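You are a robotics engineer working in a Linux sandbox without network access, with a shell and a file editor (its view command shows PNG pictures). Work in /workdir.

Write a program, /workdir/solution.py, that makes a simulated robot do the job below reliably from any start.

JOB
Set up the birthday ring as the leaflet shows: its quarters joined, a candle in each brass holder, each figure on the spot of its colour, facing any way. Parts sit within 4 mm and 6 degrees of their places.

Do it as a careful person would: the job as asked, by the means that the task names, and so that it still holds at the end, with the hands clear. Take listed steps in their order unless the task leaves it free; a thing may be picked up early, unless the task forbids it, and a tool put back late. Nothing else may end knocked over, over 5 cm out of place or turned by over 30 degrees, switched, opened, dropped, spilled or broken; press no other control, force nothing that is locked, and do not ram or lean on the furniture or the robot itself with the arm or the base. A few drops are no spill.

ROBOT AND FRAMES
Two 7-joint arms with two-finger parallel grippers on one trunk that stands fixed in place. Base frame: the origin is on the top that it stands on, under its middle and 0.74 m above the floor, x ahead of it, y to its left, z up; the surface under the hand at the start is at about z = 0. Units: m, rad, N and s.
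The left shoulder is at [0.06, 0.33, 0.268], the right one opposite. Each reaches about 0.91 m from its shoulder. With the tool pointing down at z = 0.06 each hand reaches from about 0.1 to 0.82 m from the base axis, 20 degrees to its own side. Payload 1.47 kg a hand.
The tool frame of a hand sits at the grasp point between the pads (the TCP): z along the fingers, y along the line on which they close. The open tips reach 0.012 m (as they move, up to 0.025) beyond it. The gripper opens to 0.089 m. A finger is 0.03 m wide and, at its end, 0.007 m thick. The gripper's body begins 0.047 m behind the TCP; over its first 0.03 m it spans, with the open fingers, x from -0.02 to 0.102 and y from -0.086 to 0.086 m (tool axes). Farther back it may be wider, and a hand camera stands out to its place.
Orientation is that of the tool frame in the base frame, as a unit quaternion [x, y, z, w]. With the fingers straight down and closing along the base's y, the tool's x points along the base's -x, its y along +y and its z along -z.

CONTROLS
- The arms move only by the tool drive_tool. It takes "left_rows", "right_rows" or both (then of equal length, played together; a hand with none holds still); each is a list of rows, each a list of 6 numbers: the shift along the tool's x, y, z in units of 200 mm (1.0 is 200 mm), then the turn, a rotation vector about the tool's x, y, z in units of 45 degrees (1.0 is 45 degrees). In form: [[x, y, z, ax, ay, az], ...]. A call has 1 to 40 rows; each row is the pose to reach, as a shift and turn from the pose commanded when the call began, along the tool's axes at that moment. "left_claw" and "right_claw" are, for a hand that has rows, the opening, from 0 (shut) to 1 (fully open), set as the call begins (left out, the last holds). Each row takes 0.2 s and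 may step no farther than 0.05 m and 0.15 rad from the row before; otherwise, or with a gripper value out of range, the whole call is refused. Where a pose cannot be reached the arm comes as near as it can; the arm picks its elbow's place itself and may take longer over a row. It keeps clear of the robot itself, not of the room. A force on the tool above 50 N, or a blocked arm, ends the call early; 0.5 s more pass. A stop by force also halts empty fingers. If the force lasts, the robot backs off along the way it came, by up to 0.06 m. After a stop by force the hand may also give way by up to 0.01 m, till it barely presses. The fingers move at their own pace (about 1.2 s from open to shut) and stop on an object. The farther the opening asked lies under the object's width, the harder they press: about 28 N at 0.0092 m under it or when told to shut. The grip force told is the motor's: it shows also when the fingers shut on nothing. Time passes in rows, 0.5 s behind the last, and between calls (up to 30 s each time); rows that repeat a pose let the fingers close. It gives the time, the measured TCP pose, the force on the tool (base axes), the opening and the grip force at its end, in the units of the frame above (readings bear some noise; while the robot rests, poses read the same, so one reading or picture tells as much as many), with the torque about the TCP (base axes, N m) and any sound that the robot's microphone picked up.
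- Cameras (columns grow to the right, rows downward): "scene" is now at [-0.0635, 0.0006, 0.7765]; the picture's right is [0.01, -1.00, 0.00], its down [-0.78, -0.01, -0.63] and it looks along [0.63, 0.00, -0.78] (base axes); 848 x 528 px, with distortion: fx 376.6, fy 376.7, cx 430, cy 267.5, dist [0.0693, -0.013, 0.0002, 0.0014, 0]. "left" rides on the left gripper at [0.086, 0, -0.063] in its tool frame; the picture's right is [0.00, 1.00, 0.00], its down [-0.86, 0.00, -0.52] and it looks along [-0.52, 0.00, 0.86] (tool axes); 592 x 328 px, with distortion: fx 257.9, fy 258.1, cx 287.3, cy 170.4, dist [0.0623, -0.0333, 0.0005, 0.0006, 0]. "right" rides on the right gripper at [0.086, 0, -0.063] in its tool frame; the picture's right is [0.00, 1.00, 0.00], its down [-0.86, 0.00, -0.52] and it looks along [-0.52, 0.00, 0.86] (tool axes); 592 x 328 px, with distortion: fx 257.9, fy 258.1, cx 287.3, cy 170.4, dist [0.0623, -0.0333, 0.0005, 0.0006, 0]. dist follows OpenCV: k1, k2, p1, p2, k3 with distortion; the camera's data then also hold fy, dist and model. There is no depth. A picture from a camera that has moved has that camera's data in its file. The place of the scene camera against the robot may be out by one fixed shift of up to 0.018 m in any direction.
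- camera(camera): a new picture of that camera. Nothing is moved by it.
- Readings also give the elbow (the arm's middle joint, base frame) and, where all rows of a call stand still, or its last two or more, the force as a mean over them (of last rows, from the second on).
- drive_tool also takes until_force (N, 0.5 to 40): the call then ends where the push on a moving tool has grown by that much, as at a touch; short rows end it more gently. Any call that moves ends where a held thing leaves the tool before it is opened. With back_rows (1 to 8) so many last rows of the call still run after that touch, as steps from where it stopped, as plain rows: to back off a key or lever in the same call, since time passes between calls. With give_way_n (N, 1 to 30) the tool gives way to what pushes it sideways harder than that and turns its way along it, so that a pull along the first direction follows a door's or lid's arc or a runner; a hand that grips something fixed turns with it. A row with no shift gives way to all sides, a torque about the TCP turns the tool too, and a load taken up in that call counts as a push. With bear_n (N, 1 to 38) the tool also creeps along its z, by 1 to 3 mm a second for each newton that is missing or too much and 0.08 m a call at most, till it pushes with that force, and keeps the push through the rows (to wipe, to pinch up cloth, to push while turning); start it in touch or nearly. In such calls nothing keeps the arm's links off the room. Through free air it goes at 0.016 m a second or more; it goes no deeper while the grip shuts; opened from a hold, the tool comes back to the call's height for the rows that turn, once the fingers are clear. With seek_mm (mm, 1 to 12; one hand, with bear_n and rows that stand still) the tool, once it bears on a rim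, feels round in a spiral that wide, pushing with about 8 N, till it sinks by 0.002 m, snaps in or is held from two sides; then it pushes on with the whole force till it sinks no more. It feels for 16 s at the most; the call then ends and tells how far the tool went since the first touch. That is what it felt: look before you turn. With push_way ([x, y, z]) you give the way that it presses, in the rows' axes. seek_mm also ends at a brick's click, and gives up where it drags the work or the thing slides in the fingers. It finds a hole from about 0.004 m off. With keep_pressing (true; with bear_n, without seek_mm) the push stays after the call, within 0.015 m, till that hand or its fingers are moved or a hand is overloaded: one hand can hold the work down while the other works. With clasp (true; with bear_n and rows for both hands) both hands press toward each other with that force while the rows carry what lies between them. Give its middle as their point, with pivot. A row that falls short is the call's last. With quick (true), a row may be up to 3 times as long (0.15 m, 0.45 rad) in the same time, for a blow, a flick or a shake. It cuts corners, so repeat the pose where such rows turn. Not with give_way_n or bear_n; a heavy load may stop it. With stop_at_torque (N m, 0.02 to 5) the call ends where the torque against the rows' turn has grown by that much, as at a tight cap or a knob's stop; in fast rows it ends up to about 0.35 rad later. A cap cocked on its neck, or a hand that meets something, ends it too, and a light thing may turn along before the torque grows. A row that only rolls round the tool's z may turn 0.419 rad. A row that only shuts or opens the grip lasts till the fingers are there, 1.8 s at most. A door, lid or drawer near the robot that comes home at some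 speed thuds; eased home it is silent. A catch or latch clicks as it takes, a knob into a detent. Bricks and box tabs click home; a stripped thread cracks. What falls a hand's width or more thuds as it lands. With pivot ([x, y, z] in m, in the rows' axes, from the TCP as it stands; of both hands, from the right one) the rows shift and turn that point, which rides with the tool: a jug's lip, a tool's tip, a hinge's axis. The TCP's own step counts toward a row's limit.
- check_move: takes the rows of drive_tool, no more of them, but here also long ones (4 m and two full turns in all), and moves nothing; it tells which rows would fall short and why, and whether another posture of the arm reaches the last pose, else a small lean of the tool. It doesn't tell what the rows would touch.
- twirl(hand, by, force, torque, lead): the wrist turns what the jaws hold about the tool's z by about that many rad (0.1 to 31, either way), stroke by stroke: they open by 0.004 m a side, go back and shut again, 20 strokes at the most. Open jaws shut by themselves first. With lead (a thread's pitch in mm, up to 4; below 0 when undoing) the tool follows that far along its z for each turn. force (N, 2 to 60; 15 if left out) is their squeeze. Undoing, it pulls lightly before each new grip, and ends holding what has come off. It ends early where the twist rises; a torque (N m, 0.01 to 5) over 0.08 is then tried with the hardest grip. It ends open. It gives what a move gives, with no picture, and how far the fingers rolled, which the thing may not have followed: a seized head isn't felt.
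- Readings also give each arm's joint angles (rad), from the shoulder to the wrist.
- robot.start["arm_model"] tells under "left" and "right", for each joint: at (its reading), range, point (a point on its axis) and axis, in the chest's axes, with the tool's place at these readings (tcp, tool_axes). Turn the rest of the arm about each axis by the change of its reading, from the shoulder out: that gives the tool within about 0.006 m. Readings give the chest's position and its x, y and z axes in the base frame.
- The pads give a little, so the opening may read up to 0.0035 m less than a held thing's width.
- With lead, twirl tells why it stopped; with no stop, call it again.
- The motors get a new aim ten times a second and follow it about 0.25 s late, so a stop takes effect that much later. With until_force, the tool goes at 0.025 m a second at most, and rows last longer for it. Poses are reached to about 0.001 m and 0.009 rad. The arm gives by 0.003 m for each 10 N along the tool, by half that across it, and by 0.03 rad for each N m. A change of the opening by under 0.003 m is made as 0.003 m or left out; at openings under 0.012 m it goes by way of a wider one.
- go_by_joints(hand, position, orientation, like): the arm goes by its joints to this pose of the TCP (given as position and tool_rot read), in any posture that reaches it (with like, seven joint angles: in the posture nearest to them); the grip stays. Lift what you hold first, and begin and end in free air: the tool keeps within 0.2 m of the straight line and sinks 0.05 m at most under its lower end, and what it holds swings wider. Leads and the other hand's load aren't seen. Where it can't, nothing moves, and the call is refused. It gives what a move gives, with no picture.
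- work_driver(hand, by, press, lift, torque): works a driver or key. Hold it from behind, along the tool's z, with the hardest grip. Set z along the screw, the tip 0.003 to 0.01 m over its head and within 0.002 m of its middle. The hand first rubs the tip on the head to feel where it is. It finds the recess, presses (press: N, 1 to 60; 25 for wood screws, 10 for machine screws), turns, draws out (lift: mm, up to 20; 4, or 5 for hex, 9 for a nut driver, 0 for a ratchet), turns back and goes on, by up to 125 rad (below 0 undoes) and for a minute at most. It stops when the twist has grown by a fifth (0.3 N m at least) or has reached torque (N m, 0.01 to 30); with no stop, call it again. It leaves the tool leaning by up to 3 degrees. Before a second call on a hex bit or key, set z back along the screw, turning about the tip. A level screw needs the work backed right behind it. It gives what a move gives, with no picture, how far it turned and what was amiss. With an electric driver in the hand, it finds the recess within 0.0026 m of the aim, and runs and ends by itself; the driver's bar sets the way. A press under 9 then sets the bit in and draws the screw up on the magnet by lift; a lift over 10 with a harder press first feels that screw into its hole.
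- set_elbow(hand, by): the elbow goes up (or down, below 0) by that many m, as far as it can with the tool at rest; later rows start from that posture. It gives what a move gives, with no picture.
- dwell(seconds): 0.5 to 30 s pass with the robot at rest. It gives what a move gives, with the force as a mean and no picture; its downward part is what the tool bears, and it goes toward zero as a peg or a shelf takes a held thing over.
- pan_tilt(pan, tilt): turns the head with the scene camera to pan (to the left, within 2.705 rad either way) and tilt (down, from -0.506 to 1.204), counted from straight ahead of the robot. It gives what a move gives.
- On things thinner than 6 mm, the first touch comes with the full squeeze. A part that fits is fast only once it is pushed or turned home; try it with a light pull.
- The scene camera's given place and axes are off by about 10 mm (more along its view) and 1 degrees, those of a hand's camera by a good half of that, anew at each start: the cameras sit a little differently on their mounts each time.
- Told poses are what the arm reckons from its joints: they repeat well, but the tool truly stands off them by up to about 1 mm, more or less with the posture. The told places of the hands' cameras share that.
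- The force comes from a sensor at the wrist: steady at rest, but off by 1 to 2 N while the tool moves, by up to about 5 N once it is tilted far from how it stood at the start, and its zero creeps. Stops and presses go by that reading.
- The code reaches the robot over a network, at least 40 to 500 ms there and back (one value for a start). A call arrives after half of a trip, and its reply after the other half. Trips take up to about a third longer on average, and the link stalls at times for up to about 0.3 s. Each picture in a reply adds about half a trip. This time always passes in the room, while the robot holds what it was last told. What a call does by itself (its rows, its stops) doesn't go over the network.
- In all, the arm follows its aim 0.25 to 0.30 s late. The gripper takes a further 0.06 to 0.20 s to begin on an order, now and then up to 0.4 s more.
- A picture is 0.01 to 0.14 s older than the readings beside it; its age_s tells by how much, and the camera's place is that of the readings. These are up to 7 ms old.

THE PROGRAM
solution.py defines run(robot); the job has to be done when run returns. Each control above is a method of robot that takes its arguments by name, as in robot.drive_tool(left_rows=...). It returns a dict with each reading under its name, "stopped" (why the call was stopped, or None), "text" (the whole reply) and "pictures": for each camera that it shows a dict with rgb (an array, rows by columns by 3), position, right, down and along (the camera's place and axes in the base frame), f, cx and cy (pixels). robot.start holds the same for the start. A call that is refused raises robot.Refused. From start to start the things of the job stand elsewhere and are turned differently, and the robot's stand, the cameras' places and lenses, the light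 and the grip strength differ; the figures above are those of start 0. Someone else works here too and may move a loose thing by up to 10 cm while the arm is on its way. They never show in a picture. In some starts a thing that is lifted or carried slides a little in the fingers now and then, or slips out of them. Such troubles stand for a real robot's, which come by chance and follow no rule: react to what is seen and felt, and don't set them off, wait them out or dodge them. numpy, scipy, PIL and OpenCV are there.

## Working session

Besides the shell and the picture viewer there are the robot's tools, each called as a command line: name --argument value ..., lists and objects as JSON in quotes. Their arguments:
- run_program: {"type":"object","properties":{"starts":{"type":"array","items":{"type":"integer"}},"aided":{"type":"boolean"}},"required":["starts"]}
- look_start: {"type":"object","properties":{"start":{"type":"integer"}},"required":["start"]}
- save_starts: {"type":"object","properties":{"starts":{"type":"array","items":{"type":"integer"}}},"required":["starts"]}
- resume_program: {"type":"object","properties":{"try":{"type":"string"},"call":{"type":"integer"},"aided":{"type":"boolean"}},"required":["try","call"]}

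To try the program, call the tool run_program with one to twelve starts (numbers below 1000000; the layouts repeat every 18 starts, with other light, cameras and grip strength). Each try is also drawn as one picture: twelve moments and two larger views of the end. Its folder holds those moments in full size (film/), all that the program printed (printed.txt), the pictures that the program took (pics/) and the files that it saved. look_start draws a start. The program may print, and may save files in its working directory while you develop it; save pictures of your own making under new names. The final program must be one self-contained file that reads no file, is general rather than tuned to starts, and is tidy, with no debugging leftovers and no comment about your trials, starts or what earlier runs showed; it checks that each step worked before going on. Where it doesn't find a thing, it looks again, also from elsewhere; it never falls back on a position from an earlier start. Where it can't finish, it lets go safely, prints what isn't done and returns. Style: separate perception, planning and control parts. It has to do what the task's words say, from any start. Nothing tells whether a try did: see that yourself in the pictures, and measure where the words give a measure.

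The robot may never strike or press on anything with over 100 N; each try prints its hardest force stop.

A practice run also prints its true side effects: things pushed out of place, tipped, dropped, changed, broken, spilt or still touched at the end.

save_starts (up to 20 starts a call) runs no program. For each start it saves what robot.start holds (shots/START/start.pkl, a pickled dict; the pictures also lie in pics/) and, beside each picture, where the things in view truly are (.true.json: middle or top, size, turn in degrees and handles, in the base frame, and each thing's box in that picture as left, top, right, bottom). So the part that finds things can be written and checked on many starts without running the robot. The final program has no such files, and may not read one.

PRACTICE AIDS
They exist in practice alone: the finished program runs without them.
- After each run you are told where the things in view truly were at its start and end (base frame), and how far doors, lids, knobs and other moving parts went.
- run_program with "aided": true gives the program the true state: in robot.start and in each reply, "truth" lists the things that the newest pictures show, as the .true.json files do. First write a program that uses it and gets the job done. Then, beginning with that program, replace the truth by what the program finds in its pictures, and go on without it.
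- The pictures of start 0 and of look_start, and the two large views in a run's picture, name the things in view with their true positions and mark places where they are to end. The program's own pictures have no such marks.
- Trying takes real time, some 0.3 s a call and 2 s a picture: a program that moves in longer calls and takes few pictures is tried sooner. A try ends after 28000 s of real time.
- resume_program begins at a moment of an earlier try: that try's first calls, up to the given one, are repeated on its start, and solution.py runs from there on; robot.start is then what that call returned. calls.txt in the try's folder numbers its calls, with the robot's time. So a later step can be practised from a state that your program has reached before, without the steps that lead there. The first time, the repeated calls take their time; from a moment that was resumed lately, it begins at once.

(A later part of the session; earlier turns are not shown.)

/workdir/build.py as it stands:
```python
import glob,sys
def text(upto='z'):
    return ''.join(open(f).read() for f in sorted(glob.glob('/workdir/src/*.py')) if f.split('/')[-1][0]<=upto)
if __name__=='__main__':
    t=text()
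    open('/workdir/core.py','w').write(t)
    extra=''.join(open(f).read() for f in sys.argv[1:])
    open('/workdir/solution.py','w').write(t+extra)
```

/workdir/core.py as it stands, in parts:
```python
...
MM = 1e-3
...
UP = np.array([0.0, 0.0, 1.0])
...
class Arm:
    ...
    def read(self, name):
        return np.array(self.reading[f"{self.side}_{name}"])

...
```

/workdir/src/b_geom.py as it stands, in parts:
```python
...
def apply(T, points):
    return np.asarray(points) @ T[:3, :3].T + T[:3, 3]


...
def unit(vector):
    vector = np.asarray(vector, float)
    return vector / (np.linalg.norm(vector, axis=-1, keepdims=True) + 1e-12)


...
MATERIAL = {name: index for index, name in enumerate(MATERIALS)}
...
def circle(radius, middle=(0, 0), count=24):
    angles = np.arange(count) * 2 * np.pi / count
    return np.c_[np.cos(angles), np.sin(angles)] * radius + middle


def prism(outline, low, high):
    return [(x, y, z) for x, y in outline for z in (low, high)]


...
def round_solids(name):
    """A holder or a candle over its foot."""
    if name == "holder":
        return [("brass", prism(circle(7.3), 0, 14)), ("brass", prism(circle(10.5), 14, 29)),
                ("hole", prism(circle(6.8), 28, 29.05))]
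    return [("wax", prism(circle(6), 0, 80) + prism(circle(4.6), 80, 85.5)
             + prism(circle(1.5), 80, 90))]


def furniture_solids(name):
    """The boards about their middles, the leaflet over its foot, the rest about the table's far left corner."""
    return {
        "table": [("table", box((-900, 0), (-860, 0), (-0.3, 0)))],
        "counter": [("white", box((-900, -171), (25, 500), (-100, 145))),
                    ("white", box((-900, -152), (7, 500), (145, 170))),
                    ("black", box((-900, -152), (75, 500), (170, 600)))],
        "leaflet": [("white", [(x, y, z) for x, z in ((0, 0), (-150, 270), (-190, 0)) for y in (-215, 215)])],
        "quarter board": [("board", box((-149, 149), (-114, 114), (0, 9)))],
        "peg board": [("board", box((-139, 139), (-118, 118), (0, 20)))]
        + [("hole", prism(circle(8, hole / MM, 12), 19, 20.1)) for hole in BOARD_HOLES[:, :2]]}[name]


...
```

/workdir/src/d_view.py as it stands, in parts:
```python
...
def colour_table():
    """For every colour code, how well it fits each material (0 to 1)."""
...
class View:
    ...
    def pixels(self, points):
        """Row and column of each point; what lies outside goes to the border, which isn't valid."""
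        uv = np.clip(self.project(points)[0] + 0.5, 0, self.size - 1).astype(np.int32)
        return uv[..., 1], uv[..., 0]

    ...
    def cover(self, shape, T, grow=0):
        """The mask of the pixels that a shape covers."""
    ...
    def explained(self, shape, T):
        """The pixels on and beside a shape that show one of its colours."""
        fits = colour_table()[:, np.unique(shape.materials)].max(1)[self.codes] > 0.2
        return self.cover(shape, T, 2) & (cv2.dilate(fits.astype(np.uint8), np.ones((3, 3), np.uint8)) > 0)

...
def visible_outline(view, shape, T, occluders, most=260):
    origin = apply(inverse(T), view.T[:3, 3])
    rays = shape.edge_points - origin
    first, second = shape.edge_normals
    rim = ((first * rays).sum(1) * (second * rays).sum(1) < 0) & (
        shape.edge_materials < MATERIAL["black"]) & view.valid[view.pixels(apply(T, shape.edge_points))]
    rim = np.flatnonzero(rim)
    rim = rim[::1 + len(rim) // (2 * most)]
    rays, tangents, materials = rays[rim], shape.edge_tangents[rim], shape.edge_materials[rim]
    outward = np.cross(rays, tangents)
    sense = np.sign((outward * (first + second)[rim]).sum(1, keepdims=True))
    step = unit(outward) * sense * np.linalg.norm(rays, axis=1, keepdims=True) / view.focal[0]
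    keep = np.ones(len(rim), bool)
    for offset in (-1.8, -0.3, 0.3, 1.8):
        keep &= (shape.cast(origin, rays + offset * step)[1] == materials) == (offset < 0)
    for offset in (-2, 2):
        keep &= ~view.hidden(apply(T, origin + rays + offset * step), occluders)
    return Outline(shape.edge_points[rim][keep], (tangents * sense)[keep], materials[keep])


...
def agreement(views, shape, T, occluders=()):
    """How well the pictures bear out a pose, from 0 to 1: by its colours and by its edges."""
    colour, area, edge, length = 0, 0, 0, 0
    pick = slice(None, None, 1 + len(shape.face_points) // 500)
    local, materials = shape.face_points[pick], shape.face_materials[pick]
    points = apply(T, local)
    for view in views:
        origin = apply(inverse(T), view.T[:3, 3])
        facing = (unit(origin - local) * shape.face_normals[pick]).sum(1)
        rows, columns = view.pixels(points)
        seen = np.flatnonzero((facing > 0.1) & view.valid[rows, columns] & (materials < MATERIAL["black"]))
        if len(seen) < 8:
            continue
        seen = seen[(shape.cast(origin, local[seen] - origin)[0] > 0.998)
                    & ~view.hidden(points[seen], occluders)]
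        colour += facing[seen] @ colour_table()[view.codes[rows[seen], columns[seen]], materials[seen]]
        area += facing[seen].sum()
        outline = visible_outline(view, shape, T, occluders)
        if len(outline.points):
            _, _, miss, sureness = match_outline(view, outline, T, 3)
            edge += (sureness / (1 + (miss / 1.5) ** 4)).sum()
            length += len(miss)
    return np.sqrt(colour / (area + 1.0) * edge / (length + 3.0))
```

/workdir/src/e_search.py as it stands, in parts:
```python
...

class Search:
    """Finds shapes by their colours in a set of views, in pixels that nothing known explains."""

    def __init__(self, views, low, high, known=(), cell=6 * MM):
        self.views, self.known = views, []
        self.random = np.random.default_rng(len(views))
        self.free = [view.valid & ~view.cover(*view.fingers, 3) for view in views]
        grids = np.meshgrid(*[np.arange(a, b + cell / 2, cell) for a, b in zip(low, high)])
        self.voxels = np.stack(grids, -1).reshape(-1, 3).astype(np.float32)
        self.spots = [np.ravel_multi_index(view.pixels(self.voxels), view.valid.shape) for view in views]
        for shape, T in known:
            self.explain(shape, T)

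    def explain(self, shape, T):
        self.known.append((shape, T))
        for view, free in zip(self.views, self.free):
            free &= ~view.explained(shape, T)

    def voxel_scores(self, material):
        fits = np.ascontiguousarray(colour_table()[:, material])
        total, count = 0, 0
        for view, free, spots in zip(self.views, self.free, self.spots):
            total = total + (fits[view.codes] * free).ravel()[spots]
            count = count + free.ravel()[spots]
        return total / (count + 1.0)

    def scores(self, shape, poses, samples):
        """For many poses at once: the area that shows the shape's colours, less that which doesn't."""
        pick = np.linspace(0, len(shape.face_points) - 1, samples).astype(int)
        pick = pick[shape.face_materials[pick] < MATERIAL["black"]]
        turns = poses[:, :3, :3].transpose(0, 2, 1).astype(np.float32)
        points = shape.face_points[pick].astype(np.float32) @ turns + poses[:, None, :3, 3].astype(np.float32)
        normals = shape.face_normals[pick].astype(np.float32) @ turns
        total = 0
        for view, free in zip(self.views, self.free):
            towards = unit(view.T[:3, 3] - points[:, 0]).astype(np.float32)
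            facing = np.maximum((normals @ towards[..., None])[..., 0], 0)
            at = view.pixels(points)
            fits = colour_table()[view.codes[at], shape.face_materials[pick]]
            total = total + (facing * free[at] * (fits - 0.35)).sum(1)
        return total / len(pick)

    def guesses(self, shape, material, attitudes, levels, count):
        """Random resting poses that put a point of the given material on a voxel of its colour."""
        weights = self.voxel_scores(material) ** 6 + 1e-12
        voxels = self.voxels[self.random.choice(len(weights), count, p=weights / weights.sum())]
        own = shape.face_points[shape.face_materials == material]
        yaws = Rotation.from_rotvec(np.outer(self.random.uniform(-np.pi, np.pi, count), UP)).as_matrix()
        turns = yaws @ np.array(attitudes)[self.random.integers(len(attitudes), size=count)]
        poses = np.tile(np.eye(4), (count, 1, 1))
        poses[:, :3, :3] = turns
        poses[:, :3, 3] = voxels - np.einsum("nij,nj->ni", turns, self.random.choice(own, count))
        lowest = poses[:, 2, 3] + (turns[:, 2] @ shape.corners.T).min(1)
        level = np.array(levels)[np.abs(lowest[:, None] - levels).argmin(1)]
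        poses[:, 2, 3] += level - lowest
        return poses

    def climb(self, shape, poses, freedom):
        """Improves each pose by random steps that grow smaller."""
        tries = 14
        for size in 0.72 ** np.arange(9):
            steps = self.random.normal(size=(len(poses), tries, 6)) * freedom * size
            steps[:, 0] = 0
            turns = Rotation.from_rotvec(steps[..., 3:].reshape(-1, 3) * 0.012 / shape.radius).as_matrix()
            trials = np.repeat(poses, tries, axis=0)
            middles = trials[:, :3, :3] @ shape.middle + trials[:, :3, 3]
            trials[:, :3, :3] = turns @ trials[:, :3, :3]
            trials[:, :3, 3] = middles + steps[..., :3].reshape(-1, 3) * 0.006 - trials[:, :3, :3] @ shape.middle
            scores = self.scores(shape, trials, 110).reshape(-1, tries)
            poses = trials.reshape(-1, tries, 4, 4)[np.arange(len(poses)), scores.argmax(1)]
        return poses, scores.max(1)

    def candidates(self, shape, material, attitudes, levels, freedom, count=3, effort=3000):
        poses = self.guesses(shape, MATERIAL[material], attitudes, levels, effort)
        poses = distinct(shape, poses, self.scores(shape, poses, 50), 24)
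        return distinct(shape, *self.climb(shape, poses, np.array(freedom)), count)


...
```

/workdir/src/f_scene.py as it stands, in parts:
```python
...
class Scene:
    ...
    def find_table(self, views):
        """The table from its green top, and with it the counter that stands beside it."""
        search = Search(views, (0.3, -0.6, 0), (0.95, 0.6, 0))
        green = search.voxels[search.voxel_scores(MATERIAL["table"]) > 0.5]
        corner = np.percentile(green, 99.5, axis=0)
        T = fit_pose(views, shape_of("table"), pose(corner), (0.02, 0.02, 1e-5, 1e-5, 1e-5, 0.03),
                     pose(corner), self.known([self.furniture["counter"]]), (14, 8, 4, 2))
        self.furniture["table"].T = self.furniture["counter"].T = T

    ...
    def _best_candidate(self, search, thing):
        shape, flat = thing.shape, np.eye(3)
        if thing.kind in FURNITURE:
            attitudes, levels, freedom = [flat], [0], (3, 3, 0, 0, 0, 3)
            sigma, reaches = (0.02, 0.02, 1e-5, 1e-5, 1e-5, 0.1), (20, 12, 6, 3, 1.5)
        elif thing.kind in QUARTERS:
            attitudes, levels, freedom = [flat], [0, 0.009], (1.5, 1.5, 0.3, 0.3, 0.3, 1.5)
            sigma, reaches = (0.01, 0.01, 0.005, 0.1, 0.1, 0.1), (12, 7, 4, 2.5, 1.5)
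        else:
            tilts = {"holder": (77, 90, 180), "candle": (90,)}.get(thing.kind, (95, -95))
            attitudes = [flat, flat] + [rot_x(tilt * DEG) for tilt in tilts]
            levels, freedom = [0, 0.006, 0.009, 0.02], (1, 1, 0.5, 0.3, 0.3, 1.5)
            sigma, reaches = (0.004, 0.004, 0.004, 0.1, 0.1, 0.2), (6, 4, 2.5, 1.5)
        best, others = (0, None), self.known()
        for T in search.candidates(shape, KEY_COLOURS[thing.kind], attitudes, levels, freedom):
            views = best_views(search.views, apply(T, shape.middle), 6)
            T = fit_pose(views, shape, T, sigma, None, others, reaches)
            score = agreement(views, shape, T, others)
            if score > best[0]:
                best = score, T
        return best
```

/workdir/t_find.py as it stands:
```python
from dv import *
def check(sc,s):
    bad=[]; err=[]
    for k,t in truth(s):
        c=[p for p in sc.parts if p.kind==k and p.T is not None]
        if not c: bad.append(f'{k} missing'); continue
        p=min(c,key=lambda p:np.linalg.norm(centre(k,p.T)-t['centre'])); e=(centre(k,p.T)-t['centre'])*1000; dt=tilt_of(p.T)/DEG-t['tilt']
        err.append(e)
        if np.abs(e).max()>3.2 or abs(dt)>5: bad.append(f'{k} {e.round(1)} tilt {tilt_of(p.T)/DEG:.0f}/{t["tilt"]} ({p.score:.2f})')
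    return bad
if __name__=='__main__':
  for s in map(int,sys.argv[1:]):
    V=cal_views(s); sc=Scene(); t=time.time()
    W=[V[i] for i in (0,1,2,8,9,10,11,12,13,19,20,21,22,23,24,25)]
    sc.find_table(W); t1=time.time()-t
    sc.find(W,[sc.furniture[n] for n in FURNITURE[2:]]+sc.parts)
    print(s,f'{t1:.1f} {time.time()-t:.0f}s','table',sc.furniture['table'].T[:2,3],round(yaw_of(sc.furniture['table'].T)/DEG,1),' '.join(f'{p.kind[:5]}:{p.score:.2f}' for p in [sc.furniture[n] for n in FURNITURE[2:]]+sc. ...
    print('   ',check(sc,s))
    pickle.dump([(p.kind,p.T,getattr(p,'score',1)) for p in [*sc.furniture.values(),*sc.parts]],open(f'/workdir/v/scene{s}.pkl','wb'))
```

View /workdir/v/a.png

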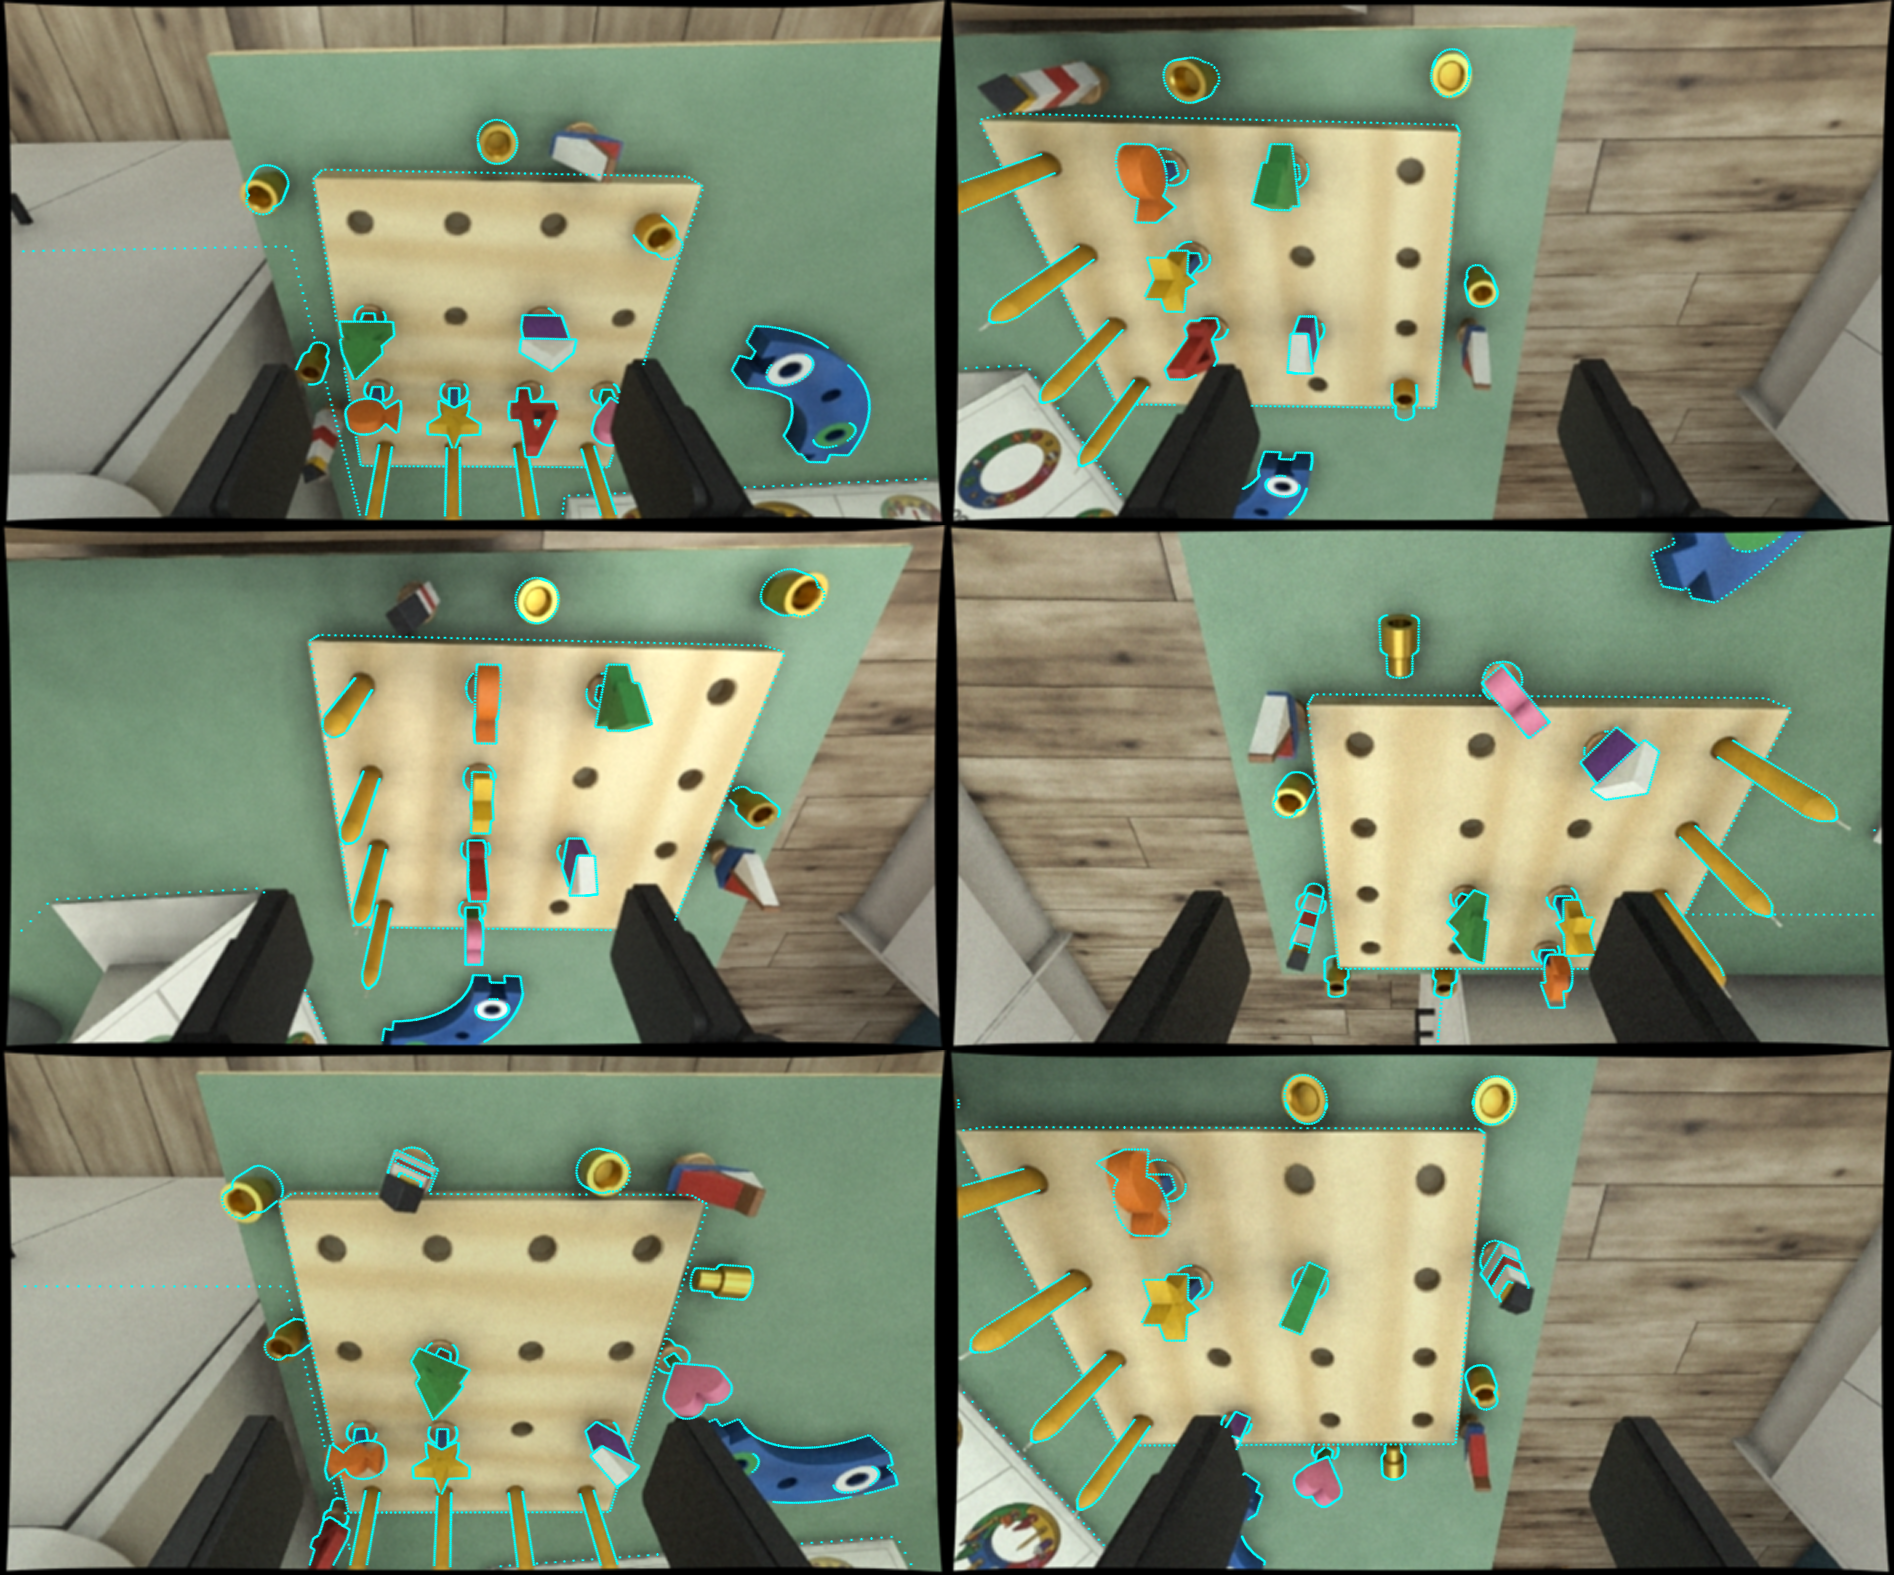

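```bash
cd /workdir; python - <<'EOF'
p='/workdir/src/e_search.py'; s=open(p).read()
a=s.index('class Search:'); 
s=s[:a]+'''class Search:
    """Finds shapes by their colours in a set of views, in pixels that nothing known explains."""

    def __init__(self, views, low, high, known=(), cell=6 * MM):
        self.views = views
        self.random = np.random.default_rng(len(views))
        self.seen = [view.valid & ~view.cover(*view.fingers, 3) for view in views]
        self.free = [seen.copy() for seen in self.seen]
        grids = np.meshgrid(*[np.arange(a, b + cell / 2, cell) for a, b in zip(low, high)])
        self.voxels = np.stack(grids, -1).reshape(-1, 3).astype(np.float32)
        self.spots = [np.ravel_multi_index(view.pixels(self.voxels), view.valid.shape) for view in views]
        for shape, T in known:
            self.explain(shape, T)

    def explain(self, shape, T):
        for view, free in zip(self.views, self.free):
            free &= ~view.explained(shape, T)

    def voxel_scores(self, material):
        """For each voxel, the share of the views that show the material's colour there."""
        fits = np.ascontiguousarray(colour_table()[:, MATERIAL[material]])
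        total, count = 0, 1
        for view, seen, free, spots in zip(self.views, self.seen, self.free, self.spots):
            total = total + (fits[view.codes] * free).ravel()[spots]
            count = count + (0.4 * seen + 0.6 * free).ravel()[spots]
        return total / count

    def peaks(self, material, count, apart):
        scores, peaks = self.voxel_scores(material), []
        order = np.argsort(-scores)[:20000]
        order = order[scores[order] > 0.4 * scores[order[0]]]
        while len(order) and len(peaks) < count:
            peaks.append(self.voxels[order[0]])
            order = order[np.linalg.norm(self.voxels[order, :2] - peaks[-1][:2], axis=1) > apart]
        return np.array(peaks).reshape(-1, 3)

    def scores(self, shape, poses, samples):
        """For many poses at once: the area that shows the shape's colours, less that which doesn't."""
        pick = np.linspace(0, len(shape.face_points) - 1, samples).astype(int)
        pick = pick[shape.face_materials[pick] != MATERIAL["hole"]]
        turns = poses[:, :3, :3].transpose(0, 2, 1).astype(np.float32)
        points = shape.face_points[pick].astype(np.float32) @ turns + np.float32(poses[:, None, :3, 3])
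        normals = shape.face_normals[pick].astype(np.float32) @ turns
        total = 0
        for view, free in zip(self.views, self.free):
            towards = unit(view.T[:3, 3] - points[:, 0]).astype(np.float32)
            facing = np.maximum((normals @ towards[..., None])[..., 0], 0)
            at = view.pixels(points)
            fits = colour_table()[view.codes[at], shape.face_materials[pick]]
            total = total + (facing * free[at] * (fits - 0.3)).sum(1)
        return total / len(pick)

    def guesses(self, shape, material, peaks, attitude, levels, count):
        """Random resting poses that put a point of the material on a peak of its colour."""
        own = self.random.choice(shape.face_points[shape.face_materials == MATERIAL[material]], count)
        yaws = Rotation.from_rotvec(np.outer(self.random.uniform(-np.pi, np.pi, count), UP))
        poses = np.tile(np.eye(4), (count, 1, 1))
        poses[:, :3, :3] = yaws.as_matrix() @ attitude
        poses[:, :3, 3] = self.random.choice(peaks, count) - yaws.apply(own @ attitude.T)
        lowest = poses[:, 2, 3] + (shape.corners @ attitude[2]).min()
        level = np.array(levels)[np.abs(lowest[:, None] - levels).argmin(1)]
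        poses[:, 2, 3] += level - lowest
        return poses

    def climb(self, shape, poses, freedom):
        """Improves each pose by random steps that grow smaller."""
        tries = 14
        for size in 0.72 ** np.arange(9):
            steps = self.random.normal(size=(len(poses), tries, 6)) * freedom * size
            steps[:, 0] = 0
            steps = steps.reshape(-1, 6)
            trials = np.repeat(poses, tries, axis=0)
            middles = trials[:, :3, :3] @ shape.middle + trials[:, :3, 3]
            turns = Rotation.from_rotvec(steps[:, 3:] * 0.012 / shape.radius).as_matrix()
            trials[:, :3, :3] = turns @ trials[:, :3, :3]
            trials[:, :3, 3] = middles + steps[:, :3] * 0.006 - trials[:, :3, :3] @ shape.middle
            scores = self.scores(shape, trials, 110).reshape(-1, tries)
            poses = trials.reshape(-1, tries, 4, 4)[np.arange(len(poses)), scores.argmax(1)]
        return poses, scores.max(1)

    def candidates(self, shape, material, attitudes, levels, freedom):
        """The likeliest poses: the two best in each attitude, unless they fall far behind."""
        peaks = self.peaks(material, 5, 0.7 * shape.radius)
        found = []
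        for attitude in attitudes if len(peaks) else ():
            poses = self.guesses(shape, material, peaks, attitude, levels, 4000 // (1 + len(attitudes)))
            poses, _ = distinct(shape, poses, self.scores(shape, poses, 50), 6 + 12 // len(attitudes))
            found += zip(*distinct(shape, *self.climb(shape, poses, np.array(freedom)), 2))
        found.sort(key=lambda pair: -pair[1])
        return [T for T, score in found[:4] if score >= min(found[0][1], 0.55 * found[0][1])]


def distinct(shape, poses, scores, count):
    """The best poses that differ clearly from each other, and their scores."""
    probes = shape.middle + np.array([[0, 0, 1], [0, 0, -1], [shape.sidedness, 0, 0]]) * shape.radius
    places = probes @ poses[:, :3, :3].transpose(0, 2, 1) + poses[:, None, :3, 3]
    left, chosen = np.argsort(-scores), []
    while len(left) and len(chosen) < count:
        chosen.append(left[0])
        left = left[np.linalg.norm(places[left] - places[left[0]], axis=2).max(1) > 0.5 * shape.radius]
    return poses[chosen], scores[chosen]
'''
open(p,'w').write(s)
p='/workdir/src/f_scene.py'; s=open(p).read()
s=s.replace('voxel_scores(MATERIAL["table"])','voxel_scores("table")')
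s=s.replace('''{"holder": (77, 90, 180), "candle": (90,)}''','''{"holder": (83, 180), "candle": (90,)}''')
s=s.replace("attitudes = [flat, flat] + ","attitudes = [flat] + ")
s=s.replace("(1, 1, 0.5, 0.3, 0.3, 1.5)","(1, 1, 0.4, 0.12, 0.12, 1.5)")
open(p,'w').write(s)
p='/workdir/src/b_geom.py'; s=open(p).read()
s=s.replace('''("brass", prism(circle(10.5), 14, 29)),
                ("hole", prism(circle(6.8), 28, 29.05))]''','''("brass", prism(circle(10.5), 14, 29))]''')
s=s.replace("((0, 0), (-150, 270), (-190, 0))","((0, 0), (-150, 270), (-150, 0))")
open(p,'w').write(s)
p='/workdir/src/d_view.py'; s=open(p).read()
s=s.replace('shape.edge_materials < MATERIAL["black"]','shape.edge_materials != MATERIAL["hole"]').replace('(materials < MATERIAL["black"])','(materials != MATERIAL["hole"])')
open(p,'w').write(s)
EOF
python build.py; cat > t_all.sh <<'EOF'
export OMP_NUM_THREADS=1 OPENBLAS_NUM_THREADS=1
(python t_find.py 0 1 2 3 4 5 6 7 8 >v/o1.txt & python t_find.py 9 10 11 12 13 14 15 16 17 > v/o2.txt; wait); cat v/o1.txt v/o2.txt | awk '/table/{printf "%s %s ",$1,$3; for(i=8;i<=NF;i++){split($i,a,":"); if(a[2]!=""&&a[2]<0.74) printf "%s ",$i}; next} {print}'
EOF
bash t_all.sh
```

```text
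0 16s leafl:0.73     []
1 15s leafl:0.41 quart:0.53 light:0.39 holde:0.71 holde:0.50     ['holder [-0.7  1.2  8.7] tilt 174/0 (0.71)', 'holder [ -0.7 -60.8   8.7] tilt 174/0 (0.71)', 'lighthouse missing']
2 15s leafl:0.57     []
3 19s leafl:0.64 light:0.69     []
4 21s leafl:0.62 b:0.70 boat:0.73 light:0.62     []
5 16s leafl:0.28 light:0.73     []
6 15s leafl:0.72 red:0.25     ['red missing']
7 21s light:0.69     []
8 20s light:0.70 house:0.72     []
9 16s light:0.72     []
10 15s leafl:0.31     []
11 15s leafl:0.37     []
12 19s leafl:0.53 light:0.70     []
13 20s leafl:0.65 boat:0.70     []
14 16s     []
15 15s leafl:0.40 light:0.33 holde:0.52     ['holder [ -0.2 -61.2  -1.2] tilt 1/0 (0.85)', 'lighthouse missing']
16 19s light:0.72     []
17 20s light:0.00     ['lighthouse missing']
```

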